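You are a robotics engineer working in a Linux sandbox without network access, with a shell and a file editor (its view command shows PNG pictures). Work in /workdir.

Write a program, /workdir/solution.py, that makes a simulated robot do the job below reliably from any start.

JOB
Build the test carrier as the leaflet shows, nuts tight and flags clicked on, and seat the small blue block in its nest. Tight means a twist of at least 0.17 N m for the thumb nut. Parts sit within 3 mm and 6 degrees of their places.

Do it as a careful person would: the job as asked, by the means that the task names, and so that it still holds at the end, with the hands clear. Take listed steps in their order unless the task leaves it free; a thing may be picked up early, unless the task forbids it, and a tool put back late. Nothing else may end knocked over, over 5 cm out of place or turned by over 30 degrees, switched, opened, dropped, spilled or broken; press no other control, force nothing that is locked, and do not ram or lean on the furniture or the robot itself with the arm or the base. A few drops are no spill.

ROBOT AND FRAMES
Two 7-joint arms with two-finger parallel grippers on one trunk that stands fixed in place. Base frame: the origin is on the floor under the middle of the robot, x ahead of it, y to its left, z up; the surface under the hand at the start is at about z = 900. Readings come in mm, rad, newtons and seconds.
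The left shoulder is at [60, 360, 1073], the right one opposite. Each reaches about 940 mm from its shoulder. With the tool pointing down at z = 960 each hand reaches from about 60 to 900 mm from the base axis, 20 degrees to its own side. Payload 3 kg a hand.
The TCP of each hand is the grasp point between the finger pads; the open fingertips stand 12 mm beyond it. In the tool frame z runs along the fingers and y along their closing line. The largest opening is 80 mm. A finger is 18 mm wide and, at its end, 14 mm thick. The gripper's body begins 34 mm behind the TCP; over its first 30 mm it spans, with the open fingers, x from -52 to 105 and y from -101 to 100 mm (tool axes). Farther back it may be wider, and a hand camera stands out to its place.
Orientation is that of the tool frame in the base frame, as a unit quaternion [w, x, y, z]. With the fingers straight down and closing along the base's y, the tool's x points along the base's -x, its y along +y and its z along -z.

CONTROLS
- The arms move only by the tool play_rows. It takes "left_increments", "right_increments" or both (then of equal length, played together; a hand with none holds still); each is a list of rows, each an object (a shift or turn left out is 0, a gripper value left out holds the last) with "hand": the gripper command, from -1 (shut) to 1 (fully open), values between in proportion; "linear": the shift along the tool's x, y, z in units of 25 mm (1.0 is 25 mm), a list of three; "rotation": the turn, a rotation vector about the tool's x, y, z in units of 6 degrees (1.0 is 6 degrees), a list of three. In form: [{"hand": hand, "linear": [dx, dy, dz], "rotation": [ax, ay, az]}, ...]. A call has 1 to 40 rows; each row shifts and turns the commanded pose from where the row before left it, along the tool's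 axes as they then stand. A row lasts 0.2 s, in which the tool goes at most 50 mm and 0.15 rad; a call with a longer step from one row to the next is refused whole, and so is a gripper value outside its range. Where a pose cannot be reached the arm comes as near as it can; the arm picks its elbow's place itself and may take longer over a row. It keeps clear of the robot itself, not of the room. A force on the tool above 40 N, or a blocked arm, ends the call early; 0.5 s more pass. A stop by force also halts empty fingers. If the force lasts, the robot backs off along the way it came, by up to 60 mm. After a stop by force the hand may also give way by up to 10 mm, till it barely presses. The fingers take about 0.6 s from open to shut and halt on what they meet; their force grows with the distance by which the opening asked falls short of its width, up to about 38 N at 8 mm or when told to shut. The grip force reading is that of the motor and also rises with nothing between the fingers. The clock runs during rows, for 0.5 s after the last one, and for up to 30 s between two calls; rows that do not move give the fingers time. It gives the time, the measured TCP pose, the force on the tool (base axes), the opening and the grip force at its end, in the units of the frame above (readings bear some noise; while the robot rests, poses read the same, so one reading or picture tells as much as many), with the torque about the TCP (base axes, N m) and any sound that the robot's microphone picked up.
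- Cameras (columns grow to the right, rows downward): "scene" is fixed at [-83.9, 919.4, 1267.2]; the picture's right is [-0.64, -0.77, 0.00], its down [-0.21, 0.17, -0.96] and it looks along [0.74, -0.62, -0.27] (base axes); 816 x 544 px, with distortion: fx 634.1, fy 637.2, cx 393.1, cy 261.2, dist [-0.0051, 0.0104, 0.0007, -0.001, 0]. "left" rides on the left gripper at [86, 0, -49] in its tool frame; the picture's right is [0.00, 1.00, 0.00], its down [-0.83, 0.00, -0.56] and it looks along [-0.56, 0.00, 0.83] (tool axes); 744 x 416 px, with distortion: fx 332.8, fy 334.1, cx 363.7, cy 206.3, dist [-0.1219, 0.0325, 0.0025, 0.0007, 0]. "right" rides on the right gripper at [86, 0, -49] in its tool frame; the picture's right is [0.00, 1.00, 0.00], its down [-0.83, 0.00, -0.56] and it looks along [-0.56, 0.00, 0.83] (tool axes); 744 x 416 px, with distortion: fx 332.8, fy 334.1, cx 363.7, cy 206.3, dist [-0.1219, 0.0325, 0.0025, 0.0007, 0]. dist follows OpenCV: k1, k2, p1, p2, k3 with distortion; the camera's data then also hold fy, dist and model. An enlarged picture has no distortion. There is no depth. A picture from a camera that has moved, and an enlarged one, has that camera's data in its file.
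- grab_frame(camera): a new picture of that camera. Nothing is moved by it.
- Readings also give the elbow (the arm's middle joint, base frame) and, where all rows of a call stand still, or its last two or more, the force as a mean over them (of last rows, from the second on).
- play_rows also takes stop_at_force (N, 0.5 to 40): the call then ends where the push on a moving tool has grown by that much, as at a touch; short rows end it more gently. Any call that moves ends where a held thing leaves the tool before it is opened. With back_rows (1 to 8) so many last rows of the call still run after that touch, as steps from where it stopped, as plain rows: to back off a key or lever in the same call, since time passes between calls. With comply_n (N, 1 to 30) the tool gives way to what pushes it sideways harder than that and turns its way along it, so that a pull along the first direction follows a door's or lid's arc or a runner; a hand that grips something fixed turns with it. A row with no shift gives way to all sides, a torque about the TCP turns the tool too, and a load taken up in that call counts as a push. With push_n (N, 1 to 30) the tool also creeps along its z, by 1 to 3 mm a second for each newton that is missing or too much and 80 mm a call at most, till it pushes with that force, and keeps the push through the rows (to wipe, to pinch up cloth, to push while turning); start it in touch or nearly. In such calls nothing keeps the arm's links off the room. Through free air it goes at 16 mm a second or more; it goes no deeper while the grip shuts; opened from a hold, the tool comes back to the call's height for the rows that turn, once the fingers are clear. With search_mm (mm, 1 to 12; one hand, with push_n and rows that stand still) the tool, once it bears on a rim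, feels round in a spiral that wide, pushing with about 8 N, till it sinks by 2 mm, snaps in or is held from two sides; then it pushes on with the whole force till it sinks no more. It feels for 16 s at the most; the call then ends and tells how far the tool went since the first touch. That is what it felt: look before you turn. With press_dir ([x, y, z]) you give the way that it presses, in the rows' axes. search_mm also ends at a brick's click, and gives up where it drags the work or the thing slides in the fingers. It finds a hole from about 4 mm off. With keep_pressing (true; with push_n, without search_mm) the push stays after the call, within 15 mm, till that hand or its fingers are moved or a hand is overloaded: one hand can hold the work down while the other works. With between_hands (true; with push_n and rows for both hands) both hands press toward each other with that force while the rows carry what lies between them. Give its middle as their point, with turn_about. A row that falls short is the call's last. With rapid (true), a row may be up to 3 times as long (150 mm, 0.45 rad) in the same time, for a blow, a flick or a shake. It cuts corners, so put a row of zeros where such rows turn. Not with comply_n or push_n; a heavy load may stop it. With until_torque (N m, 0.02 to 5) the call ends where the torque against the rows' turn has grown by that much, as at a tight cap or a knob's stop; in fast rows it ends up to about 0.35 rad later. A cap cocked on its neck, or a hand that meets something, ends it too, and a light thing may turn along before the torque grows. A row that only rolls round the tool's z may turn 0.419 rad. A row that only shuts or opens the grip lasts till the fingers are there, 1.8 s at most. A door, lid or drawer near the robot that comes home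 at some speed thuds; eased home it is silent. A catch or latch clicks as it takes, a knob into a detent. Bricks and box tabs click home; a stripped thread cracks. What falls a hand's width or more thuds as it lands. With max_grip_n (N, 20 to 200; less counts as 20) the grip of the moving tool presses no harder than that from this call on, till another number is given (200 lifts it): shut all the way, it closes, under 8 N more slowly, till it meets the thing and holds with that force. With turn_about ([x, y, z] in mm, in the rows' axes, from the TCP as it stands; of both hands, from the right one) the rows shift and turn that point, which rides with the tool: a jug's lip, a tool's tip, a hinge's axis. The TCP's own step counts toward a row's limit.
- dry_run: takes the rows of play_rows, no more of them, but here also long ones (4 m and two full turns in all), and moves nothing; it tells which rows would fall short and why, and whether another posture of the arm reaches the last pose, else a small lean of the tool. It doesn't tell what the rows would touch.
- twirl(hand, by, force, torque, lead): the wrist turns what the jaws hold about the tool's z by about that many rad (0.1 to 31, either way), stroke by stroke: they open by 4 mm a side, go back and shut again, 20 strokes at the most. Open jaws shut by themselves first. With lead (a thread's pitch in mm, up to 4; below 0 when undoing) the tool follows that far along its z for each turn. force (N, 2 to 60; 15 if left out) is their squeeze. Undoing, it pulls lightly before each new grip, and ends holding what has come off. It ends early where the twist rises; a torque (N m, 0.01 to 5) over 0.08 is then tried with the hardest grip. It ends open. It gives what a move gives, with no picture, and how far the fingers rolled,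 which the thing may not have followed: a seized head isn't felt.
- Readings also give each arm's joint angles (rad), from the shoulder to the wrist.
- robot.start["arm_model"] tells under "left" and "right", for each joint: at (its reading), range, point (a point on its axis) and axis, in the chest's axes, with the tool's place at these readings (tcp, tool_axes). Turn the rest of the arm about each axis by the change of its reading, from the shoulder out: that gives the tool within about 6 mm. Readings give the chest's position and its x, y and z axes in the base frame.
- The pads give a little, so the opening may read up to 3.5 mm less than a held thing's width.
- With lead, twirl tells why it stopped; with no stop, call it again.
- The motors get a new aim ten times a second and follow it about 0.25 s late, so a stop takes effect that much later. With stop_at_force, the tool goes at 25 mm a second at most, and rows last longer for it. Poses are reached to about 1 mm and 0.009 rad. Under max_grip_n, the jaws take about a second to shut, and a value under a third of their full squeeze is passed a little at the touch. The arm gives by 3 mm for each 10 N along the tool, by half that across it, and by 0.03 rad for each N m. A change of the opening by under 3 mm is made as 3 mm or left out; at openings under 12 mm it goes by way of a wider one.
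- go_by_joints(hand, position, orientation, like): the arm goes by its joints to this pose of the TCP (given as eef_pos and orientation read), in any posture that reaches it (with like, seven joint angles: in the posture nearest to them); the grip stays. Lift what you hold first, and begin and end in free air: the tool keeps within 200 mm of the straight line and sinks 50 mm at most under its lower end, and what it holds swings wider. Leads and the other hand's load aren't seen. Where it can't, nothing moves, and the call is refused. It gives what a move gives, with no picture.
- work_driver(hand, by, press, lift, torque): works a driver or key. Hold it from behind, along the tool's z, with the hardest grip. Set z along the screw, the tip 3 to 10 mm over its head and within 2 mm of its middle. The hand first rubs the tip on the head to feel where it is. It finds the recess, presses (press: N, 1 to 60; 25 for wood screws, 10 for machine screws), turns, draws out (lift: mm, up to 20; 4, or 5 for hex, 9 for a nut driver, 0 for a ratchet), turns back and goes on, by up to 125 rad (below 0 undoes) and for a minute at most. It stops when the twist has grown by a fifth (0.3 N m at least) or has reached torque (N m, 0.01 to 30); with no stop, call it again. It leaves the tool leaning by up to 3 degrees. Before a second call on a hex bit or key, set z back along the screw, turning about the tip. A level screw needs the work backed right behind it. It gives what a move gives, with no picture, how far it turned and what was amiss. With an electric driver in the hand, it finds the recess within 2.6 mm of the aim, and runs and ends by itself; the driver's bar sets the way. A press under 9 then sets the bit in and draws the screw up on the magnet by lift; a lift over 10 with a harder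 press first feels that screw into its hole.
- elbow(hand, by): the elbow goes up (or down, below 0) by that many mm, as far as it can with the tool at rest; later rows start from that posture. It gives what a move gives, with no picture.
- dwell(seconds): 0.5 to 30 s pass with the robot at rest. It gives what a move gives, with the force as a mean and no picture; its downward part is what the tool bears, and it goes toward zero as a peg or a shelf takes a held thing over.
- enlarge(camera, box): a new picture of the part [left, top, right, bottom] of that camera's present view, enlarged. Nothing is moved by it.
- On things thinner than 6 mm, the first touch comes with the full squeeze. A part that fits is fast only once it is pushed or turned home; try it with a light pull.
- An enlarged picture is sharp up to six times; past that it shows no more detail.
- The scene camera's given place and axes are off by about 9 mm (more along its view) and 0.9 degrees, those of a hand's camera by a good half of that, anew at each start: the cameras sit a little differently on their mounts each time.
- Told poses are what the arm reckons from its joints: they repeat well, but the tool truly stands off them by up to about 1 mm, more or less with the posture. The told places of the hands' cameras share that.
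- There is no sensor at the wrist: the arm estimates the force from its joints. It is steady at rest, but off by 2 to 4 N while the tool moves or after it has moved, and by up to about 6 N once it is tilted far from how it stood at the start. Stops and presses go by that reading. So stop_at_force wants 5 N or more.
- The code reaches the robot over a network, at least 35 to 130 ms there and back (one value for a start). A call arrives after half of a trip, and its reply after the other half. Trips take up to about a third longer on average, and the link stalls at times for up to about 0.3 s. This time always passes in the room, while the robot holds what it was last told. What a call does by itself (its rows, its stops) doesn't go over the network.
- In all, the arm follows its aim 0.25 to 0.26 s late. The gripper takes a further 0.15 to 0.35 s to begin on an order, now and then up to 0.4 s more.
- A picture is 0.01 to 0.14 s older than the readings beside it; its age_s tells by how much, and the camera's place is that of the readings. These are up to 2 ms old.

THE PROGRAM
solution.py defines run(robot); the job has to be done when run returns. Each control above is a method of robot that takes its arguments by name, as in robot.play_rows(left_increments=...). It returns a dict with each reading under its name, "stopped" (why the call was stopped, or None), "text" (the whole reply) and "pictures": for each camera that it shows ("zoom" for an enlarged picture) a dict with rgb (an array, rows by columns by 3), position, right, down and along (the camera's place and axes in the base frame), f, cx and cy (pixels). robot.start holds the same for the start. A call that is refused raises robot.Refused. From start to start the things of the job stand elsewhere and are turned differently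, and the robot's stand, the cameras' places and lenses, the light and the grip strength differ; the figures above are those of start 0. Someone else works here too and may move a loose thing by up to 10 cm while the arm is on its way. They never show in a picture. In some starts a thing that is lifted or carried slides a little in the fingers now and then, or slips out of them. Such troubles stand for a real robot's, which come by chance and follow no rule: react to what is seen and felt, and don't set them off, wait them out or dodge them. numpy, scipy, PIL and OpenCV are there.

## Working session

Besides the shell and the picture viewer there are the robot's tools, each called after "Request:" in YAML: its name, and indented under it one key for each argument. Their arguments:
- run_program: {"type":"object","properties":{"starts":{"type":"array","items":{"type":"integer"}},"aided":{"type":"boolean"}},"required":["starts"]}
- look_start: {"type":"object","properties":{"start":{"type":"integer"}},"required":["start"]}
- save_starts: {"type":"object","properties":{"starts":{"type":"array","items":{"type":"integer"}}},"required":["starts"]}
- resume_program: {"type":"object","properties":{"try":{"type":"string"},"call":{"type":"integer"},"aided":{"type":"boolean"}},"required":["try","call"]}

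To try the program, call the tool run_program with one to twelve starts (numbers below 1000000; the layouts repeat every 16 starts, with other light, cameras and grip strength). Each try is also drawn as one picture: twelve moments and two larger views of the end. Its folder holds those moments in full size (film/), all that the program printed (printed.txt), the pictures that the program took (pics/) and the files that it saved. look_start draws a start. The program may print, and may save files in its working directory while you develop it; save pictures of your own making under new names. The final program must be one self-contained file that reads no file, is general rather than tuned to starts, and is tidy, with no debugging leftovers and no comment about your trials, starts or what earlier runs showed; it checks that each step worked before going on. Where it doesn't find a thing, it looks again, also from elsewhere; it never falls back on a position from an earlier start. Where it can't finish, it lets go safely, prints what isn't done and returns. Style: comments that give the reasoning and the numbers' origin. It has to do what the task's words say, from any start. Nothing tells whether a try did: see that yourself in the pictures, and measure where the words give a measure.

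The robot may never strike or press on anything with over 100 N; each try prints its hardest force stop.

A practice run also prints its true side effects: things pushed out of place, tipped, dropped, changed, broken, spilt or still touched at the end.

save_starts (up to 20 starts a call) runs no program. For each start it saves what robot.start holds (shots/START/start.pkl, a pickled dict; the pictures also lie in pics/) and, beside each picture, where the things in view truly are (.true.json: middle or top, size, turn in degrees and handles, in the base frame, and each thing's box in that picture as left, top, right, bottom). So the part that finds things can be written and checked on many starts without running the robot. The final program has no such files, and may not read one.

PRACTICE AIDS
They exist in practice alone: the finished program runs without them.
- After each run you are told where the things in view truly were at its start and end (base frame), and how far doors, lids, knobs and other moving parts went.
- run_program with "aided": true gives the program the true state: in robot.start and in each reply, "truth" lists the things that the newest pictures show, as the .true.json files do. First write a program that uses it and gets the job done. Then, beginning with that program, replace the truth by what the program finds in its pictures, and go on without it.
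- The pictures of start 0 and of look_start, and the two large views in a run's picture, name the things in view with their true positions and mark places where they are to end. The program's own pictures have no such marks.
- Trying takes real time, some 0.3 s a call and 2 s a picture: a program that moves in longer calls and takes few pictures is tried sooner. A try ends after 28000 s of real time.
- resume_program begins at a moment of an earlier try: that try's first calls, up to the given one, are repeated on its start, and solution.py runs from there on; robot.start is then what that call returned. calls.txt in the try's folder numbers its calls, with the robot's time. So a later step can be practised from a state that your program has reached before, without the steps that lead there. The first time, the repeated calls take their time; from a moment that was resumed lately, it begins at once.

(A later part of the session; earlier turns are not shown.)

```bash
cd /workdir; cat src/10_base.py src/20_shapes.py
```

```text
"""Builds the leaflet's test carrier on the belt jig and seats the blue block in its nest.

Every thing on the counter is known by its shape alone. The hand cameras survey the counter,
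and the shapes are found and fitted in their pictures. For each part the program then plans a
grasp that keeps the hand clear, looks again from close by, lifts the part, measures how it sits
in the fingers and where it has to go, lowers it by feel and checks the result in a new picture.

Lengths are in mm and angles in degrees, unless noted. A pose is a 4 x 4 matrix.
"""
import contextlib
import functools
import itertools
from typing import NamedTuple

import cv2
import numpy as np
from scipy.ndimage import distance_transform_edt, gaussian_filter1d, maximum_filter
from scipy.spatial import KDTree
from scipy.spatial.transform import Rotation

COUNTER = 900.0   # height of the work surface


class Trouble(Exception):
    """A step has not worked; the text says what was seen or felt."""


class Slip(Trouble):
    """A part has left the fingers."""


class Gone(Trouble):
    """A thing has been looked for everywhere in vain."""


# ------------------------------------------------------------------------------------ geometry

def shift(x=0.0, y=0.0, z=0.0):
    pose = np.eye(4)
    pose[:3, 3] = x, y, z
    return pose


def turn(axis, angle):
    i, j = {'x': (1, 2), 'y': (2, 0), 'z': (0, 1)}[axis]
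    pose = np.eye(4)
    pose[i, i] = pose[j, j] = np.cos(np.radians(angle))
    pose[j, i] = np.sin(np.radians(angle))
    pose[i, j] = -pose[j, i]
    return pose


def twist(step):
    """The pose of a small shift (first three entries) and rotation vector (last three, rad)."""
    pose = shift(*step[:3])
    pose[:3, :3] = Rotation.from_rotvec(step[3:]).as_matrix()
    return pose


def inverse(pose):
    back = np.eye(4)
    back[:3, :3] = pose[:3, :3].T
    back[:3, 3] = -pose[:3, 3] @ pose[:3, :3]
    return back


def apply(pose, points):
    return np.asarray(points, float) @ pose[:3, :3].T + pose[:3, 3]


def unit(vectors):
    return vectors / np.maximum(np.linalg.norm(vectors, axis=-1, keepdims=True), 1e-9)


def heading(vector):
    return np.degrees(np.arctan2(vector[1], vector[0]))


def wrap(angle, period=360):
    return (angle + period / 2) % period - period / 2


def raised(pose, height):
    return shift(z=height) @ pose


def apart(a, b):
    """Distance between two poses as seen from above."""
    return np.linalg.norm(a[:2, 3] - b[:2, 3])


class Solid:
    """A box or a cylinder (about its z), given by the pose of its middle and its half sizes."""

    def __init__(self, pose, half, is_round=False):
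        self.pose, self.half, self.is_round = pose, np.array(half, float), is_round
        self.back = inverse(pose)
        reach = np.abs(pose[:3, :3]) @ self.half[:, None]
        self.bounds = pose[:3, 3:] - reach, pose[:3, 3:] + reach

    def distance(self, points):
        """Distance of each point from the surface, negative inside."""
        local = np.abs(apply(self.back, points))
        if self.is_round:
            local = np.stack([np.hypot(local[:, 0], local[:, 1]), local[:, 2]], 1) - self.half[1:]
        else:
            local = local - self.half
        return np.linalg.norm(np.maximum(local, 0), axis=1) + np.minimum(local.max(1), 0)

    def lowest(self, pose):
        """Height of the lowest corner when the solid's owner is at this pose."""
        row = (pose @ self.pose)[2]
        return row[3] - np.abs(row[:3]) @ self.half

    def hides(self, points, eye, grow):
        """Which points the solid, grown by so much all round, hides from the eye."""
        start, half = apply(self.back, points), self.half + grow
        ray = apply(self.back, eye) - start + 1e-9
        low, high = (-half - start) / ray, (half - start) / ray
        enter, leave = np.minimum(low, high).max(1), np.maximum(low, high).min(1)
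        if self.is_round:
            square = (ray[:, :2] ** 2).sum(1)
            middle = -(ray[:, :2] * start[:, :2]).sum(1) / square
            chord = middle ** 2 - ((start[:, :2] ** 2).sum(1) - half[0] ** 2) / square
            chord = np.sqrt(np.maximum(chord, 0))
            enter, leave = np.maximum(enter, middle - chord), np.minimum(leave, middle + chord)
        return np.maximum(enter, 0) < np.minimum(leave, 1)

    def surface(self, step):
        """Points all over the surface, about a step apart."""
        ticks = [np.linspace(-h, h, int(np.ceil(2 * h / step)) + 1) for h in self.half]
        grid = np.stack(np.meshgrid(*ticks), -1).reshape(-1, 3)
        grid = grid[(np.abs(grid) >= self.half - 1e-6).any(1)]
        if self.is_round:
            grid[:, :2] = unit(grid[:, :2]) * np.abs(grid[:, :2]).max(1, keepdims=True)
        return apply(self.pose, grid)


def box(x, y, z, frame=np.eye(4)):
    """A box between the given pairs of limits."""
    limits = np.array([x, y, z], float)
    return Solid(frame @ shift(*limits.mean(1)), np.ptp(limits, axis=1) / 2)


def cylinder(radius, z, x=0.0, y=0.0):
    return Solid(shift(x, y, np.mean(z)), (radius, radius, np.ptp(z) / 2), True)


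# -------------------------------------------------------------------------------------- shapes
# Sizes were measured in close-up pictures of the parts. A shape's origin is the middle of its
# underside. An edge is a table with a row for each point: place, direction and kind.

STEP, DARK_LINE, FAR_SIDE = range(3)   # FAR_SIDE: a rounded rim, sharp only against what is behind
SIDES = (1, -1)


def line(start, end, count, kind=STEP):
    start, end = np.array(start, float), np.array(end, float)
    along = (np.arange(count)[:, None] + 0.5) / count
    return np.c_[start + along * (end - start), np.tile(unit(end - start), (count, 1)),
                 np.full(count, kind)]


def circle(radius, z, count, x=0.0, y=0.0, kind=STEP):
    angle = 2 * np.pi * (np.arange(count) + 0.5) / count
    cos, sin, one = np.cos(angle), np.sin(angle), np.ones(count)
    return np.c_[x + radius * cos, y + radius * sin, z * one, -sin, cos, 0 * one, kind * one]


def rectangle(half_x, half_y, z, step, x=0.0):
    corners = [(x + sx * half_x, sy * half_y, z) for sx, sy in ((1, 1), (-1, 1), (-1, -1), (1, -1))]
    return np.vstack([line(a, b, max(3, round(np.linalg.norm(np.subtract(a, b)) / step)))
                      for a, b in zip(corners, corners[1:] + corners[:1])])


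class Shape:
    """solids: what takes up room and hides things. edges: what shows in a picture.
    columns: upright cylinders (radius, z, x, y), whose outline depends on the eye.
    period: the turn about z that brings the shape back onto itself, 0 for a round one.
    tilts: how it can come to rest after a fall, but for ways that look like standing upright."""

    def __init__(self, name, solids, edges, columns=(), period=0, paint=None, tilts=(), clear=False, step=3):
        self.name, self.solids, self.edges, self.columns = name, solids, np.vstack(edges), columns
        self.period, self.paint, self.tilts, self.clear = period, paint, tilts, clear
        self.points = np.vstack([s.surface(step) for s in solids])
        self.radius = np.linalg.norm(self.points[:, :2], axis=1).max()
        self.height = self.points[:, 2].max()

    def stances(self, levels):
        """The poses in which the shape can rest at these heights, with its middle over the origin."""
        poses = [turn('y', tilt) @ shift(z=-self.height / 2) for tilt in (0, *self.tilts)]
        return [raised(pose, level - min(solid.lowest(pose) for solid in self.solids))
                for level in levels for pose in poses]

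    def hides(self, points, eye, grow):
        hidden = np.zeros(len(points), bool)
        for solid in () if self.clear else self.solids:
            hidden |= solid.hides(points, eye, grow)
        return hidden

    def seen_from(self, eye):
        """The edge points that an eye at this place (in the shape's frame) can see."""
        edges = [self.edges]
        for radius, z, x, y in self.columns:
            towards = eye[:2] - (x, y)
            spread = np.arccos(min(1.0, radius / np.linalg.norm(towards)))
            for angle in np.arctan2(towards[1], towards[0]) + np.array([spread, -spread]):
                foot = x + radius * np.cos(angle), y + radius * np.sin(angle)
                edges.append(line((*foot, z[0]), (*foot, z[1]), 7))
        edges = np.vstack(edges)
        facing = ((eye - edges[:, :3])[:, :2] * np.c_[edges[:, 4], -edges[:, 3]]).sum(1) > 0
        edges = edges[~(facing & (edges[:, 6] == FAR_SIDE))]
        # Edge points lie in the middle of their chamfers, a little inside the solids.
        ray = unit(eye - edges[:, :3])
        return edges[~self.hides(edges[:, :3] + 1.5 * ray, eye, -0.6)]


class RoundedCube(Shape):
    """A cube with rounded edges, of which only the outline shows sharply."""

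    def __init__(self, name, size, rounding, paint):
        half = size / 2
        super().__init__(name, [box((-half, half), (-half, half), (0, size))], [np.zeros((0, 7))], (), 90, paint)
        self.rounding, self.core = rounding, half - rounding

    def seen_from(self, eye):
        edges = []
        for axis, a, b, side in itertools.product(range(3), SIDES, SIDES, SIDES):
            along, outward = np.roll([(1, 0, 0), (0, a, b)], axis, 1)
            middle = self.core * outward + (0, 0, self.height / 2)
            towards = (eye - middle) * (1 - along)
            sine = self.rounding / max(np.linalg.norm(towards), self.rounding)
            normal = sine * unit(towards) + side * np.sqrt(1 - sine ** 2) * np.cross(along, unit(towards))
            if (normal * outward >= 0).all():   # the line of sight grazes this edge's quarter round
                edges.append(line(*[middle + self.rounding * normal + s * self.core * along for s in SIDES], 12))
        return np.vstack(edges)


STUD = 40.0        # the jig's studs and the puck's holes and pins lie this far off the middle
BELT = 23.0        # height of the pattern on the jig's belt
DECK = 24.0        # height of the belt's top, on which the carrier is built
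STUD_TOP = 71.0
REST = 13.0        # bracket and washers wait on rests of this height

JIG = Shape(
    'jig',
    [box((-75, 75), (-50, 50), (0, DECK))] + [cylinder(3, (DECK, STUD_TOP), s * STUD) for s in SIDES],
    # The belt is a tan field of 13 slats between two side strips, with dark gaps.
    [line((x, -20, BELT), (x, 20, BELT), 5, DARK_LINE) for x in (np.arange(12) - 5.5) * 136 / 13]
    + [line((-62, s * 24.68, BELT), (62, s * 24.68, BELT), 14, DARK_LINE) for s in SIDES]
    + [rectangle(67.5, 34.36, BELT, 6)],
    period=180)

REST_BAR = Shape(   # a plate with two crossbars
    'bracket rest',
    [box((-50, 50), (-10, 10), (0, 3))] + [box((s * 23.3, s * 28.7), (-10, 10), (3, REST)) for s in SIDES],
    [rectangle(50, 10, 3, 6)] + [rectangle(2.7, 10, REST, 4, s * 26) for s in SIDES], period=180)

RAIL = Shape(   # a plate with a ridge
    'washer rail', [box((-42.5, 42.5), (-8, 8), (0, 3)), box((-42.5, 42.5), (-2.7, 2.7), (3, REST))],
    [rectangle(42.5, 8, 3, 6), rectangle(42.5, 2.7, REST, 6)], period=180)

ON_RAIL = 27.0   # the washers wait this far from its middle, and are found together with it
LOADED_RAIL = Shape(
    'rail with the washers', RAIL.solids,
    [rectangle(42.5, 8, 3, 6)]
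    + [circle(radius, REST + 2.8, count, s * ON_RAIL) for s in SIDES for radius, count in ((8.8, 24), (3.7, 10))],
    period=180)

BRACKET = Shape(
    'bracket', [box((-54, 54), (-14, 14), (0, 5))],
    [rectangle(53.8, 13.8, 4.8, 4)] + [circle(3.6, 5, 12, s * STUD) for s in SIDES]
    + [line((s * 53.8, -13, 0.2), (s * 53.8, 13, 0.2), 6) for s in SIDES], period=180)

SPACER = Shape(
    'spacer', [cylinder(9, (0, 16))],
    [circle(8.7, 15.7, 28), circle(8.7, 0.3, 28), circle(3.9, 15.7, 12)], [(9, (1, 15), 0, 0)],
    paint='black', tilts=(90,))

PUCK = Shape(
    'puck',
    [cylinder(50, (0, 8))] + [cylinder(3, (8, 20), 0, s * STUD) for s in SIDES]
    + [box((-27.3, 27.3), (24, 27.3), (8, 24), turn('z', a)) for a in (0, 90, 180, 270)],
    [circle(49.8, 7.8, 56), rectangle(27.3, 27.3, 24, 4), rectangle(24.8, 24.8, 24, 4)]
    + [circle(3.6, 8, 12, s * STUD) for s in SIDES],
    [(3, (9, 19), 0, s * STUD) for s in SIDES], period=180)

WASHER = Shape(
    'washer', [cylinder(9, (0, 3))], [circle(8.8, 2.8, 32), circle(8.8, 0.2, 32), circle(3.7, 2.8, 16)],
    tilts=(45,))   # leaning on its rail

NUT = Shape(
    'thumb nut', [cylinder(7.5, (0, 14)), cylinder(12.3, (14, 27))],
    [circle(12, 26.8, 36), circle(12, 14.3, 36), circle(7.2, 0.3, 20), circle(3.8, 26.8, 12)],
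    [(12.3, (15, 26), 0, 0), (7.5, (1, 13), 0, 0)], paint='brass', tilts=(71, 90, 180))   # 71: on head and neck

FLAG = Shape(
    'flag', [cylinder(7.5, (0, 24.4)), cylinder(6.6, (24.4, 25.6))],
    [circle(6.7, 25.2, 28, kind=FAR_SIDE), circle(7.3, 0.2, 28), circle(3.3, 0, 16)], [(7.5, (1, 23), 0, 0)],
    paint='orange', tilts=(90, 180))

BLOCK = RoundedCube('block', 44.5, 3, 'blue')

# The bar's things that stand higher than the hand's body does when it grasps a part.
CUP = Shape('cup', [cylinder(41, (0, 75))], [circle(40.5, 75, 60)], clear=True, step=4)
MEASURE = Shape('spirit measure', [cylinder(22, (0, 88))], [circle(21.5, 88, 40)])


def leaflet():
    """A board of 420 x 300 that leans back at 62 degrees on a flat foot and a prop, printed with a grid."""
    face = shift(y=-94) @ turn('x', 62)
    marks = [line((-200, v, 0), (200, v, 0), 40, DARK_LINE) for v in (8.5, 97.2, 185.5)]
    marks += [line((u, 100, 0), (u, 272, 0), 14, DARK_LINE) for u in (-201, -100.5, 0, 100.5, 201)]
    marks += [line((s * 210, 10, 0), (s * 210, 295, 0), 30) for s in SIDES]
    marks = np.vstack(marks)
    marks[:, :3], marks[:, 3:6] = apply(face, marks[:, :3]), marks[:, 3:6] @ face[:3, :3].T
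    solids = [box((-210, 210), (0, 300), (-4, 0), face), box((-128, 128), (0, 90), (0, 150))]
    foot = [line((s * 210, -94, 2), (s * 210, 96, 2), 40) for s in SIDES]
    return Shape('leaflet', solids, [marks] + foot, step=6)


LEAFLET = leaflet()
# The bar's bottles stand in a row 370 mm behind the leaflet. The hands keep in front of them.
BOTTLES = Shape('bottles', [box((360, 440), (-400, 200), (0, 320))], [np.zeros((0, 7))], clear=True, step=20)
FINGERTIP = 12.0   # beyond the TCP


@functools.cache
def fingers(opening):
    """The fingers in the tool frame: a pad 18 wide and 14 thick, on a shank that flares outward."""
    solids, edges = [], []
    for s in SIDES:
        face = s * opening / 2
        solids += [box((-8.7, 8.7), (face, face + s * 14), (-5, FINGERTIP)),
                   box((-10.5, 10.5), (face + s * 8, face + s * 21), (-15, -5)),
                   box((-10.5, 10.5), (face + s * 12, face + s * 27), (-34, -15))]
        # Three borders of the black pad: its rounded tip, its far corner and its seam with the shank.
        # They run so that the pad is on their left as the camera sees them.
        for start, end in (((7.83, 1.5, 11 - s / 10), (7.83, 8, 11 - s / 10)), ((-8.5, 7, -4.94), (-8.5, 1, -4.94)),
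                           ((8.45, 9.4, 9), (8.45, 9.4, -4))):
            edges.append(line(*[(x, face + s * y, z) for x, y, z in (start, end)[::s]], 12))
    return Shape('fingers', solids, edges)


class Thing:
    """A shape at a place: in the base frame, or in the frame of the thing that it sits on."""

    def __init__(self, shape, pose, on=None):
        self.shape, self.local, self.on = shape, pose, on

    @property
    def pose(self):
        return self.local if self.on is None else self.on.pose @ self.local

    def put(self, pose, on=None):
        self.local, self.on = pose if on is None else inverse(on.pose) @ pose, on

    def carriers(self):
        """The thing itself and all that it moves with."""
        return [self] + (self.on.carriers() if self.on else [])

    def points(self):
        return apply(self.pose, self.shape.points)

    def middle(self):
        return apply(self.pose, (0, 0, self.shape.height / 2))

    def is_upright(self):
        return self.pose[2, 2] > 0.97   # within 14 degrees

    def depths(self, other):
        """How deep each point of the thing's surface lies in another thing."""
        if apart(self.pose, other.pose) > self.shape.radius + other.shape.radius + self.shape.height:
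            return np.array([-np.inf])
        points = apply(inverse(other.pose), self.points())
        return -np.min([solid.distance(points) for solid in other.shape.solids], 0)

    def overlaps(self, other):
        """Whether a good part of the thing would be inside the other one, or is that one again."""
        if self.shape is other.shape and np.linalg.norm((self.middle() - other.middle())[:2]) < 8:
            return True
        return np.mean(self.depths(other) > 1.5) > 0.05

    def can_rest(self, things):
        """Whether the thing could stay as it is among these things: it sticks in none of them and
        it stands on one or on the counter. A washer can only stay tilted against its rail."""
        lowest = self.points()[:, 2].min()
        if lowest < COUNTER - 2.5 or any(map(self.overlaps, things)):
            return False
        is_on_counter = lowest < COUNTER + 2.5
        if self.shape is WASHER and not self.is_upright():
            return is_on_counter and any(self.depths(thing).max() > -2.5 for thing in things if thing.shape is RAIL)
        lowered = Thing(self.shape, raised(self.pose, -2.5))
        return is_on_counter or any(lowered.depths(thing).max() > 0 for thing in things)
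```

```bash
cd /workdir; cat src/30_vision.py src/40_arm.py
```

```text
# -------------------------------------------------------------------------------------- seeing

CAMERA_ELEVATION = 33   # of a hand's camera over the fingertips, with the fingers straight down


def nominal_mount():
    """A hand camera's pose in the tool frame as the robot's description gives it."""
    mount = shift(86, 0, -49)
    mount[:3, :3] = unit(np.array([[0, 1, 0], [-0.83, 0, -0.56], [-0.56, 0, 0.83]])).T
    return mount


class View:
    """An undistorted picture from a hand camera, with the tool's pose when it was taken."""

    def __init__(self, picture, tool, camera, opening):
        self.tool, self.camera = tool, camera
        self.fingers = Thing(fingers(round(opening, 1)), tool)
        self.lens = np.array([[picture['f'], 0, picture['cx']], [0, picture['f'], picture['cy']], [0, 0, 1]])
        self.image = cv2.GaussianBlur(picture['rgb'].astype(np.float32), (0, 0), 0.8) + 12   # never black

    @property
    def pose(self):
        return self.tool @ self.camera.local

    def project(self, points):
        """Pixels and depths of points of the base frame."""
        local = apply(inverse(self.pose), points) @ self.lens.T
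        return local[:, :2] / np.maximum(local[:, 2:], 1e-3), local[:, 2]

    def rays(self, pixels):
        return np.c_[pixels, np.ones(len(pixels))] @ np.linalg.inv(self.lens).T @ self.pose[:3, :3].T

    def hidden(self, points, things, grow):
        hidden = np.zeros(len(points), bool)
        for thing in things:
            back = inverse(thing.pose)
            hidden |= thing.shape.hides(apply(back, points), apply(back, self.pose[:3, 3]), grow)
        return hidden

    def visible_edges(self, thing, others):
        """Places, directions and kinds of those edge points of a thing that this picture shows."""
        pose = thing.pose
        edges = thing.shape.seen_from(apply(inverse(pose), self.pose[:3, 3]))
        points, along = apply(pose, edges[:, :3]), edges[:, 3:6] @ pose[:3, :3].T
        pixels, depth = self.project(points)
        shown = (depth > 20) & (pixels > 4).all(1) & (pixels < np.array(self.image.shape[1::-1]) - 5).all(1)
        shown &= np.linalg.norm(np.cross(unit(points - self.pose[:3, 3]), along), axis=1) > 0.15   # not end-on
        lifted = points + 2 * unit(self.pose[:3, 3] - points)   # clear of what the thing stands on
        shown &= ~self.hidden(lifted, [t for t in (self.fingers, *others) if t is not thing], 0.7)
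        return points[shown], along[shown], edges[shown, 6]

    def sample(self, pixels):
        pixels = pixels.astype(np.float32)
        return cv2.remap(self.image, pixels[..., 0], pixels[..., 1], cv2.INTER_LINEAR,
                         borderMode=cv2.BORDER_REPLICATE)

    def trace(self, points, along, kinds, reach):
        """Looks across each expected edge point, up to reach mm either way, for the real edge.
        Gives the normal of the plane through the eye and that edge, the size of a pixel there,
        and whether there is an edge at all."""
        pixels, depth = self.project(points)
        ahead = unit(self.project(points + 0.1 * along)[0] - pixels)
        across = np.c_[ahead[:, 1], -ahead[:, 0]]
        size = depth / self.lens[0, 0]
        span = max(2.5, reach / np.median(size))
        offsets = np.arange(-int(span) - 4, int(span) + 4.1, 0.5)
        spots = pixels[:, None] + across[:, None] * offsets[:, None]
        profile = np.mean([self.sample(spots + k * ahead[:, None]) for k in range(-2, 3)], 0)
        profile /= profile.mean((1, 2), keepdims=True)   # contrast counts, not the light's strength
        step = np.linalg.norm(np.gradient(profile, 0.5, axis=1), axis=2) / np.sqrt(3)
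        width = max(1.5, 0.8 / np.median(size))
        ridge = gaussian_filter1d(profile.mean(2), width, axis=1, order=2) * 2 * width
        response = np.where((kinds == DARK_LINE)[:, None], ridge, step)
        peaks = (response == maximum_filter(response, (1, 3))) & (np.abs(offsets) <= span)
        # The root lets a faint edge where it is expected win over a bold one farther off.
        best = (np.sqrt(np.maximum(response, 0)) * np.exp(-(offsets / span) ** 2) * peaks).argmax(1)
        best, rows = np.clip(best, 1, len(offsets) - 2), np.arange(len(points))
        before, peak, after = (response[rows, best + k] for k in (-1, 0, 1))
        found = offsets[best] + 0.25 * (before - after) / np.minimum(before - 2 * peak + after, -1e-9)
        is_edge = peaks[rows, best] & (peak > 0.012)   # about three times the pictures' grain
        return unit(np.cross(self.rays(pixels + found[:, None] * across), along)), size, is_edge


def fit(sightings, freedom, reaches, others=()):
    """Moves things and cameras till the things' edges lie on those in the pictures.

    sightings: pairs of a view and a thing in it. freedom: for each thing or camera that may move,
    how far it may be off along and about its own x, y and z. reaches: how far edges are looked
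    for, in one round after another. Gives the share of the edge points that match in the end."""
    loose = list(freedom)
    spread = np.concatenate([np.r_[freedom[t][:3], np.radians(freedom[t][3:])] for t in loose]) + 1e-6
    moved = np.zeros(len(spread))
    for reach in (*reaches, reaches[-1]):
        misses, slopes, sizes, expected = [], [], [], 0
        for view, thing in sightings:
            points, along, kinds = view.visible_edges(thing, others)
            if len(points) < 6:
                continue
            expected += len(points)
            normals, size, is_edge = view.trace(points, along, kinds, reach)
            points, normals = points[is_edge], normals[is_edge]
            slope = np.zeros((len(points), len(loose), 6))
            for mover, pose, sign in [(t, t.pose, 1) for t in thing.carriers()] + [(view.camera, view.pose, -1)]:
                if mover in freedom:
                    own = normals @ pose[:3, :3]
                    slope[:, loose.index(mover)] = sign * np.c_[own, np.cross(apply(inverse(pose), points), own)]
            misses.append(((points - view.pose[:3, 3]) * normals).sum(1))
            slopes.append(slope.reshape(len(points), len(spread)))
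            sizes.append(size[is_edge])
        if expected < 12:
            return 0.0
        miss, slope = np.concatenate(misses), np.vstack(slopes)
        noise = np.hypot(0.15, 0.35 * np.concatenate(sizes))   # the shape's own error and the picture's
        step = np.zeros(len(spread))
        for tolerance in (reach, reach / 2, reach / 4, reach / 8):
            weight = 1 / (1 + ((miss + slope @ step) / np.maximum(1.5 * noise, tolerance)) ** 2) ** 2
            weight /= 4 * noise ** 2   # neighbouring points err alike: about four count as one
            step = -np.linalg.solve((slope.T * weight) @ slope + np.diag(spread ** -2),
                                    (slope.T * weight) @ miss + moved / spread ** 2)
        moved += step
        for mover, change in zip(loose, step.reshape(-1, 6)):
            mover.local = mover.local @ twist(change)
    return np.sum(np.abs(miss + slope @ step) < 2.5 * noise) / expected


def settle(thing, views, others, reach=4.0):
    """Slides a thing that rests on something level into the place where the views show it."""
    frame, height = Thing(None, shift(*thing.pose[:3, 3])), thing.pose[2, 3]
    thing.put(thing.pose, frame)
    freedom = {frame: (reach, reach, 0.5, 0, 0, 4)}   # the camera's height is a little uncertain too
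    match = fit([(view, thing) for view in views], freedom, (reach, reach * 0.6, reach * 0.35), others)
    thing.put(raised(thing.pose, height - thing.pose[2, 3]))
    return match


def lean(thing, views, others, level_match):
    """Tilts a thing, if the views clearly show that it leans on something. Gives the match."""
    level, middle = thing.pose, shift(*thing.middle())
    results = [(level_match + 0.1, level_match, level)]
    for tilt in [np.eye(4)] + [turn(axis, 15 * s) for axis in 'xy' for s in SIDES]:
        frame = Thing(None, middle)
        thing.put(middle @ tilt @ inverse(middle) @ level, frame)
        match = fit([(view, thing) for view in views], {frame: (3, 3, 3, 10, 10, 4)}, (4, 2.5, 1.5, 1), others)
        if thing.pose[:3, 2] @ level[:3, 2] < np.cos(np.radians(4)) and thing.can_rest(others):
            results.append((match, match, thing.pose))
    _, match, pose = max(results, key=lambda result: result[0])
    if not thing.shape.period and abs(pose[2, 2]) < 0.99:   # a round thing keeps its y level
        pose = pose @ turn('z', heading(-pose[2]))
    thing.put(pose)
    return match


def find_fingers(views):
    """Corrects a camera's place on its mount by where it sees the hand's own fingers."""
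    view = views[0]
    brightest = cv2.GaussianBlur(np.max([v.image.mean(2) for v in views], 0), (0, 0), 1.5)
    edges = view.fingers.shape.edges
    mount = view.camera.local
    inward = 1.2 * unit(np.cross(edges[:, :3] - mount[:3, 3], edges[:, 3:6]))
    errors = np.stack(np.meshgrid(*[np.arange(-15, 15.1, 1.25)] * 3), -1).reshape(-1, 1, 3)   # 3 sigma of the mount
    shades = []
    for side in SIDES:
        local = (apply(inverse(mount), edges[:, :3] + side * inward) - errors) @ view.lens.T
        pixels = (local[..., :2] / local[..., 2:]).astype(np.float32)
        shades.append(np.log(cv2.remap(brightest, pixels[..., 0], pixels[..., 1], cv2.INTER_LINEAR,
                                       borderMode=cv2.BORDER_REPLICATE)))
    view.camera.local = mount @ shift(*errors[np.clip(shades[1] - shades[0], -0.5, 0.5).mean(1).argmax(), 0])
    return fit([(v, v.fingers) for v in views], {view.camera: (3, 3, 3, 0.3, 0.3, 0.3)}, (2, 1, 0.6))


class Overhead:
    """Several views laid over one another as seen from straight above. For a chosen height, what
    lies at that height falls on the same spot in all of them, and everything else is smeared."""
    CELL = 2   # mm

    def __init__(self, views, x, y, others):
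        self.views, self.others, self.layers = views, others, {}
        self.corner = np.array([x[0], y[0]])
        self.size = int((x[1] - x[0]) / self.CELL), int((y[1] - y[0]) / self.CELL)
        self.cells = np.stack(np.meshgrid(*map(np.arange, self.size)), -1) * self.CELL + self.corner
        self.sources = [self.source(view) for view in views]

    def source(self, view):
        """The picture's logarithm, balanced to the pale counter, and where it shows the counter."""
        height, width = view.image.shape[:2]
        pixels = np.stack(np.meshgrid(np.arange(2, width, 4), np.arange(2, height, 4)), -1)
        rays, eye = view.rays(pixels.reshape(-1, 2)), view.pose[:3, 3]
        floor = eye + rays * (COUNTER + 10 - eye[2]) / np.minimum(rays[:, 2:], -1e-3)
        free = ~view.hidden(floor, [view.fingers], 3) & ~view.hidden(floor, self.others, 1)
        free = cv2.resize(free.reshape(pixels.shape[:2]).astype(np.float32), (width, height))
        image = np.log(view.image)
        flat = image[::4, ::4].reshape(-1, 3)
        return image - np.median(flat[flat.sum(1) > np.median(flat.sum(1))], 0), free

    def layer(self, z):
        """At height z: the edges (their doubled direction as a complex number, so that light on
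        dark counts like dark on light), the mean colour, and how many views show each cell."""
        if z not in self.layers:
            edges, colour, count = 0, 0, 0
            fine = (self.size[0] * self.CELL, self.size[1] * self.CELL)
            first = self.corner - (self.CELL - 1) / 2
            for view, (image, free) in zip(self.views, self.sources):
                plane = view.lens @ (inverse(view.pose) @ shift(*first, z))[:3, [0, 1, 3]]
                flags = cv2.INTER_LINEAR | cv2.WARP_INVERSE_MAP
                flat = cv2.warpPerspective(image, plane, fine, flags=flags, borderMode=cv2.BORDER_REPLICATE)
                shown = self.coarse(cv2.warpPerspective(free, plane, fine, flags=flags)) > 0.99
                dx, dy = (cv2.Sobel(flat, -1, *order, scale=1 / 8) for order in ((1, 0), (0, 1)))
                xx, yy, xy = (self.coarse(product).mean(2) for product in (dx * dx, dy * dy, dx * dy))
                # A step of 1.5 % per mm counts half: less is grain or a soft shadow.
                edges = edges + shown * (yy - xx - 2j * xy) / (xx + yy + 0.015 ** 2)
                colour = colour + shown[..., None] * self.coarse(flat)
                count = count + shown
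            self.layers[z] = edges / np.maximum(count, 1), colour / np.maximum(count, 1)[..., None], count
        return self.layers[z]

    def coarse(self, image):
        return cv2.resize(image, self.size, interpolation=cv2.INTER_AREA)

    def gather(self, image, points, weights):
        """For each cell, the weighted sum of the image at these offsets from it."""
        reach = int(np.abs(points).max() / self.CELL) + 2
        kernel = np.zeros((2 * reach + 1,) * 2, np.float32)
        column, row = (points / self.CELL + reach).T
        for up, right in itertools.product((0, 1), repeat=2):
            share = np.abs(1 - up - row % 1) * np.abs(1 - right - column % 1)
            np.add.at(kernel, (row.astype(int) + up, column.astype(int) + right), weights * share)
        return cv2.filter2D(image.astype(np.float32), -1, kernel, borderType=cv2.BORDER_CONSTANT)

    def edge_score(self, shape, stance):
        """How well the shape's edges, as seen from above, match at each cell: up to 1."""
        edges = shape.seen_from(apply(inverse(stance), (0.1, 0.1, 1e5)))
        points, along = apply(stance, edges[:, :3]), edges[:, 3:6] @ stance[:3, :3].T
        flat = np.abs(along[:, 2]) < 0.6
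        points, doubled = points[flat], np.exp(2j * np.radians(heading(along[flat].T)))
        heights, score = self.CELL * np.round(points[:, 2] / self.CELL), 0
        for z in np.unique(heights):
            field, here = self.layer(z)[0], heights == z
            score = score + self.gather(field.real, points[here, :2], doubled[here].real)
            score = score + self.gather(field.imag, points[here, :2], doubled[here].imag)
        return score / len(points)

    def paint_score(self, shape, stance):
        """How much more of the shape's colour there is in its place than round about: up to 1."""
        points = apply(stance, shape.points)
        red, green, blue = np.moveaxis(self.layer(self.CELL * np.round(points[:, 2].mean() / self.CELL))[1], -1, 0)
        paint = np.clip(PAINTS[shape.paint](red - green, green - blue, (red + green + blue) / 3), 0, 1)
        inner = points[:, :2] * 0.7
        outer = points[:, :2] + unit(points[:, :2]) * (8 + shape.height / 2)
        outer = outer[shape.solids[0].distance(apply(inverse(stance), np.c_[outer, points[:, 2]])) > 6]
        return self.gather(paint, inner, 1 / len(inner)) - self.gather(paint, outer, 1 / len(outer))

    def candidates(self, shape, stance, yaws=None):
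        """Poses of a shape that stands like stance, the likeliest first, each with its score."""
        if yaws is None:   # steps that move the shape's far points by less than two cells
            period = shape.period or (360 if abs(stance[2, 2]) < 0.99 else 1)
            yaws = np.arange(0, period, min(15, 200 / shape.radius))
        best, best_yaw = np.full(self.size[::-1], -9.0), np.zeros(self.size[::-1])
        for yaw in yaws:
            turned = turn('z', yaw) @ stance
            score = self.edge_score(shape, turned)
            if shape.paint:
                score = (score + self.paint_score(shape, turned)) / 2
            best_yaw[score > best] = yaw
            best = np.maximum(best, score)
        rows, columns = np.nonzero((best == maximum_filter(best, 9)) & (best > 0.25))
        order = np.argsort(-best[rows, columns])
        for cell in zip(rows[order], columns[order]):
            yield shift(*self.cells[cell]) @ turn('z', best_yaw[cell]) @ stance, best[cell]

    def bare_spots(self, things):
        """Places on the counter, 30 mm apart, each with its distance from the counter's edge, the
        drip trays and all else that is not plain and pale. Among these things there is only counter."""
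        edges, colour, count = self.layer(COUNTER)
        bare = np.uint8((np.abs(colour).max(2) < 0.3) & (np.abs(edges) < 0.35) & (count > 0))
        places = np.int32([(thing.pose[:2, 3] - self.corner) / self.CELL for thing in things])
        cv2.fillConvexPoly(bare, cv2.convexHull(places), 1)
        distance = distance_transform_edt(np.pad(bare, 1))[1:-1, 1:-1] * self.CELL
        return np.dstack([self.cells, distance])[::15, ::15].reshape(-1, 3)

    def find(self, shape, count, known, stances=None, may_lean=False, yaws=None, least=1.15):
        """Up to count things of this shape besides the known ones. Each is judged by its score
        and the share of its edges that match; real parts get 1.3 to 1.8 in all."""
        def is_possible(guess):
            return guess[0].can_rest(known) if may_lean else not any(map(guess[0].overlaps, known))

        def ranked(entries):
            return sorted(entries, key=lambda entry: -entry[0] - entry[1])

        found, things = [], []
        for stance in stances or [shift(z=COUNTER)]:
            guesses = ((Thing(shape, pose), score) for pose, score in self.candidates(shape, stance, yaws))
            for thing, score in itertools.islice(filter(is_possible, guesses), count + 2):
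                found.append((score, settle(thing, self.views, known, max(4.0, shape.radius / 30)), thing))
        if may_lean:
            found = [(score, lean(thing, self.views, known, match), thing) for score, match, thing in ranked(found)[:6]]
        for score, match, thing in ranked(found):
            if score + match >= least and not any(map(thing.overlaps, things + known)):
                things.append(thing)
        return things[:count]


# How surely a colour is a part's, from the logarithms of red over green, green over blue and the
# brightness, all against the counter's. The limits lie midway between the parts' colours.
PAINTS = {
    'orange': lambda rg, gb, light: np.minimum((rg - 0.25) / 0.15, (gb - 0.2) / 0.2),
    'brass': lambda rg, gb, light: np.minimum((0.4 - rg) / 0.1, (gb - 0.2) / 0.25),
    'blue': lambda rg, gb, light: (-rg - 0.35) / 0.25,
    'black': lambda rg, gb, light: np.minimum((-light - 0.4) / 0.4, (0.45 - np.hypot(rg, gb)) / 0.2),
}


# ---------------------------------------------------------------------------------------- arms

DOWN = turn('y', 180)   # the tool with its fingers straight down and its camera towards -x
FULL_FRAME = [0, 0, 744, 416]

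# What stands out from the fingers, in the tool frame, measured in pictures of the hand.
HAND = [box((-19, 19), (-102, 102), (-64, -34)), box((-24, 24), (-102, 102), (-100, -64)),   # body
        box((-53, -24), (-17, 17), (-85, -47)),     # plug
        box((73, 111), (-16, 16), (-86, -48)),      # camera
        box((24, 80), (-10, 10), (-100, -68)),      # its stalk
        box((-24, 24), (-100, 92), (-165, -100)),   # lead and guide handle
        cylinder(45, (-260, -100))]                 # last link
# The links' lengths follow from the arm model's joint points.
UPPER_ARM, FOREARM, WRIST_ASIDE, WRIST_BEHIND = 326.6, 392.8, 88.0, 207.0
LINK_RADIUS, BULGE = 55.0, 75.0   # the forearm bulges to its left at the wrist
LONGEST_STRETCH = UPPER_ARM + FOREARM - 4   # just short of the straight arm
SCANT = -2.0    # the least room that will do: it leaves the hand 2 mm
PLENTY = 22.0   # more room than this makes no difference


class Cloud:
    """Points all over some things, to measure room against. For work around one place, low
    points far from it are left out: no part of the arm comes down there."""

    def __init__(self, things, place=None):
        points = np.vstack([np.zeros((0, 3))] + [thing.points() for thing in things])
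        if place is not None:
            points = points[4 * (points[:, 2] - COUNTER) > np.hypot(*(points[:, :2] - place[:2, 3]).T) - 125]
        self.points = points[np.argsort(points[:, 2])].T.astype(np.float32, order='C')

    def above(self, z):
        return self.points[:, np.searchsorted(self.points[2], np.float32(z - PLENTY)):]

    def gap(self, solids, pose):
        """How near the solids of something at this pose come to a point or to the counter."""
        lowest, back = min(solid.lowest(pose) for solid in solids), inverse(pose).astype(np.float32)
        least = min(PLENTY, lowest - COUNTER)
        points = back[:3, :3] @ self.above(lowest) + back[:3, 3:]
        bounds = np.array([solid.bounds for solid in solids], np.float32) + np.float32([[[-PLENTY]], [[PLENTY]]])
        points = points[:, ((points > bounds[:, 0].min(0)) & (points < bounds[:, 1].max(0))).all(0)]
        for solid, (low, high) in zip(solids, bounds):
            near = points[:, ((points > low) & (points < high)).all(0)]
            if near.size:
                least = min(least, solid.distance(near.T).min())
        return least

    def link_gap(self, start, end):
        """The same for a link of the arm between two points."""
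        points = self.above(min(start[2], end[2]) - LINK_RADIUS) - np.float32(start)[:, None]
        link = np.float32(end - start)
        aside = points - link[:, None] * np.clip(link @ points / (link @ link), 0, 1)
        return np.sqrt((aside * aside).sum(0).min(initial=1e6)) - LINK_RADIUS


class Arm(Thing):
    """One arm with its gripper and camera. As a thing it is the tool frame, which carries parts."""

    def __init__(self, robot, side, readings):
        self.robot, self.side, self.readings, self.on = robot, side, readings, None
        self.camera = Thing(None, nominal_mount())
        self.aim = self.pose   # rows start from the pose last asked for, not from the one reached
        self.way_back, self.has_heard_snap = [], False
        model = robot.start['arm_model'][side]
        self.shoulder = np.add(readings['chest position'], model['point'][0])
        self.outward = np.sign(self.shoulder[1])
        self.waiting = shift(340, 520 * self.outward, 1250) @ DOWN   # out of the other arm's way
        # The last joint turns with the tool's yaw against the arm's own heading.
        limits = np.degrees(model['range'][6]) * np.sign(model['axis'][6][2])
        self.middle_roll, self.most_roll = limits.mean(), np.ptp(limits) / 2 - 14

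    @property
    def local(self):
        w, *xyz = self.readings[self.side + '_orientation']
        pose = shift(*self.readings[self.side + '_eef_pos'])
        pose[:3, :3] = Rotation.from_quat([*xyz, w]).as_matrix()
        return pose

    @property
    def opening(self):
        return self.readings[self.side + '_width']

    @property
    def is_squeezing(self):
        return self.readings[self.side + '_finger_force'] > 3   # open fingers read 0.1 N

    # Poses are blended as place, roll, tilt and lean, so that the last joint stays in its range.

    def numbers(self, pose):
        axes = pose @ DOWN
        roll = wrap(heading(axes[:, 0]) - heading(pose[:3, 3] - self.shoulder) - self.middle_roll)
        return np.array([*pose[:3, 3], roll, np.degrees(np.arcsin(-axes[2, 0])), heading(axes[2, 2:0:-1])])

    def pose_of(self, numbers):
        yaw = numbers[3] + heading(numbers[:3] - self.shoulder) + self.middle_roll
        return shift(*numbers[:3]) @ turn('z', yaw) @ turn('y', numbers[4]) @ turn('x', numbers[5]) @ DOWN

    def between(self, start, end, step, angle):
        """The poses after start up to end, at most a step and an angle apart."""
        first = self.numbers(start)
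        way = self.numbers(end) - first
        # The hand swings with the arm, and fastest where it passes nearest to the shoulder.
        headings = heading((first[:3] + np.linspace(0, 1, 17)[:, None] * way[:3] - self.shoulder).T)
        swing = np.abs(16 * wrap(np.diff(headings)) + way[3]).max()
        count = int(max(np.linalg.norm(way[:3]) / step, np.hypot(swing + abs(way[5]), way[4]) / angle)) + 1
        return [self.pose_of(first + way * k / count) for k in range(1, count + 1)]

    def joints(self, tool):
        """Where the last joint and the wrist are for this tool pose."""
        axis = tool[:3, 2]
        last = tool[:3, 3] - WRIST_BEHIND * axis
        back = self.shoulder - last
        return last, last + WRIST_ASIDE * unit(back - (back @ axis) * axis)

    def stretch(self, tool):
        return np.linalg.norm(self.joints(tool)[1] - self.shoulder)

    def reserve(self, tool):
        """How far within the arm's reach a pose is; below 0 it is out of reach. More than 340 mm
        over the middle, the hand would meet the other arm where that one waits."""
        stretch = self.stretch(tool)
        return min(LONGEST_STRETCH - stretch, stretch - 290, tool[1, 3] * self.outward + 340,
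                   self.most_roll - abs(self.numbers(tool)[3]))

    def links(self, tool):
        """The ends of the wrist's and the forearm's links for this tool pose, with the elbow up."""
        last, wrist = self.joints(tool)
        stretch, ahead = self.stretch(tool), unit(wrist - self.shoulder)
        along = (stretch ** 2 + UPPER_ARM ** 2 - FOREARM ** 2) / (2 * stretch)
        aside = np.sqrt(max(0.0, UPPER_ARM ** 2 - along ** 2))
        elbow = self.shoulder + along * ahead + aside * unit((0, 0, 1) - ahead[2] * ahead)
        bulge = wrist + BULGE * unit(np.cross(ahead, tool[:3, 2]))
        return (last, wrist), (wrist, elbow), (bulge, (wrist + elbow) / 2)

    def room(self, tools, opening, cloud, hopeless=SCANT):
        """The least room that the arm has at any of these poses, beyond what the errors of seeing
        and moving need. The fingers' place is known best and they have to work close to things,
        so their millimetres count threefold. Once it is less than hopeless, no more is measured."""
        def rooms():
            yield from map(self.reserve, tools)
            for tool in tools:
                yield cloud.gap(HAND, tool) - 4
                yield 3 * (cloud.gap(fingers(round(opening)).solids, tool) - 1)
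                yield min(cloud.link_gap(*ends) for ends in self.links(tool)) - 6

        least = PLENTY
        for room in rooms():
            least = min(least, room)
            if least < hopeless:
                break
        return least

    def call(self, control, **arguments):
        try:
            reply = getattr(self.robot, control)(**arguments)
        except self.robot.Refused as refusal:
            raise Trouble(f'the robot has refused a call ({refusal})') from refusal
        self.readings.update(reply)
        self.has_heard_snap |= 'snap' in reply['text']
        if reply['stopped'] or control == 'twirl':
            self.aim = self.pose
        if 'left the tool' in (reply['stopped'] or ''):
            raise Slip(f'a part has slipped out of the {self.side} hand')
        return reply

    def play(self, rows, **options):
        """Plays rows, in as many calls as they need, and gives the last reply."""
        for first in range(0, len(rows), 40):
            reply = self.call('play_rows', **{self.side + '_increments': rows[first:first + 40]}, **options)
            if reply['stopped']:
                break
        return reply

    def follow(self, poses, opening=None, stop_at=None):
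        """Goes through the poses, one to a row. With stop_at it ends at a push of so many
        newtons; without, it has to get there."""
        rows = []
        for before, after in zip([self.aim] + poses, poses):
            step = inverse(before) @ after
            rows.append({'linear': list(step[:3, 3] / 25),
                         'rotation': list(Rotation.from_matrix(step[:3, :3]).as_rotvec(degrees=True) / 6)})
        if opening is not None:
            rows[0]['hand'] = opening / 40 - 1
        # The arm lags: two still rows let it come to rest.
        reply = self.play(rows, stop_at_force=stop_at) if stop_at else self.play(rows + [{}, {}])
        if stop_at and reply['stopped']:   # the robot's aim is then the point of the way that the tool has reached
            nearest = min(poses, key=lambda pose: np.linalg.norm((pose - self.pose)[:3, 3]))
            self.aim = raised(nearest, self.pose[2, 3] - nearest[2, 3])
            return reply
        miss = np.linalg.norm((self.pose - poses[-1])[:3, 3])
        if reply['stopped'] or miss > 8:
            self.aim = self.pose
            raise Trouble(f"the {self.side} hand stopped {miss:.0f} mm short ({reply['stopped']})")
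        self.aim = poses[-1]
        return reply

    def move(self, *goals, speed=200, **how):
        """Goes straight from goal to goal, at speed mm/s."""
        poses = [self.aim]
        for goal in goals:
            poses += self.between(poses[-1], goal, speed / 5, 7)
        return self.follow(poses[1:], **how)

    def glide(self, *goals, **how):
        """A move from free air. It counts from where the tool is, which takes out the arm's error."""
        self.aim = self.pose
        return self.move(*goals, **how)

    def roll(self, angle, lead=0.0):
        """Turns the tool about its z, and follows a thread of this pitch."""
        count = int(abs(angle) / 23) + 1   # a row may roll by 24 degrees
        return self.follow([self.aim @ turn('z', angle * k / count) @ shift(z=lead * angle / 360 * k / count)
                            for k in range(1, count + 1)])

    def grip(self, opening):
        return self.play([{'hand': opening / 40 - 1}])

    def look(self):
        """A picture from the hand's camera. An enlarged one comes without distortion."""
        picture = self.call('enlarge', camera=self.side, box=FULL_FRAME)['pictures']['zoom']
        return View(picture, self.pose, self.camera, self.opening)
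```

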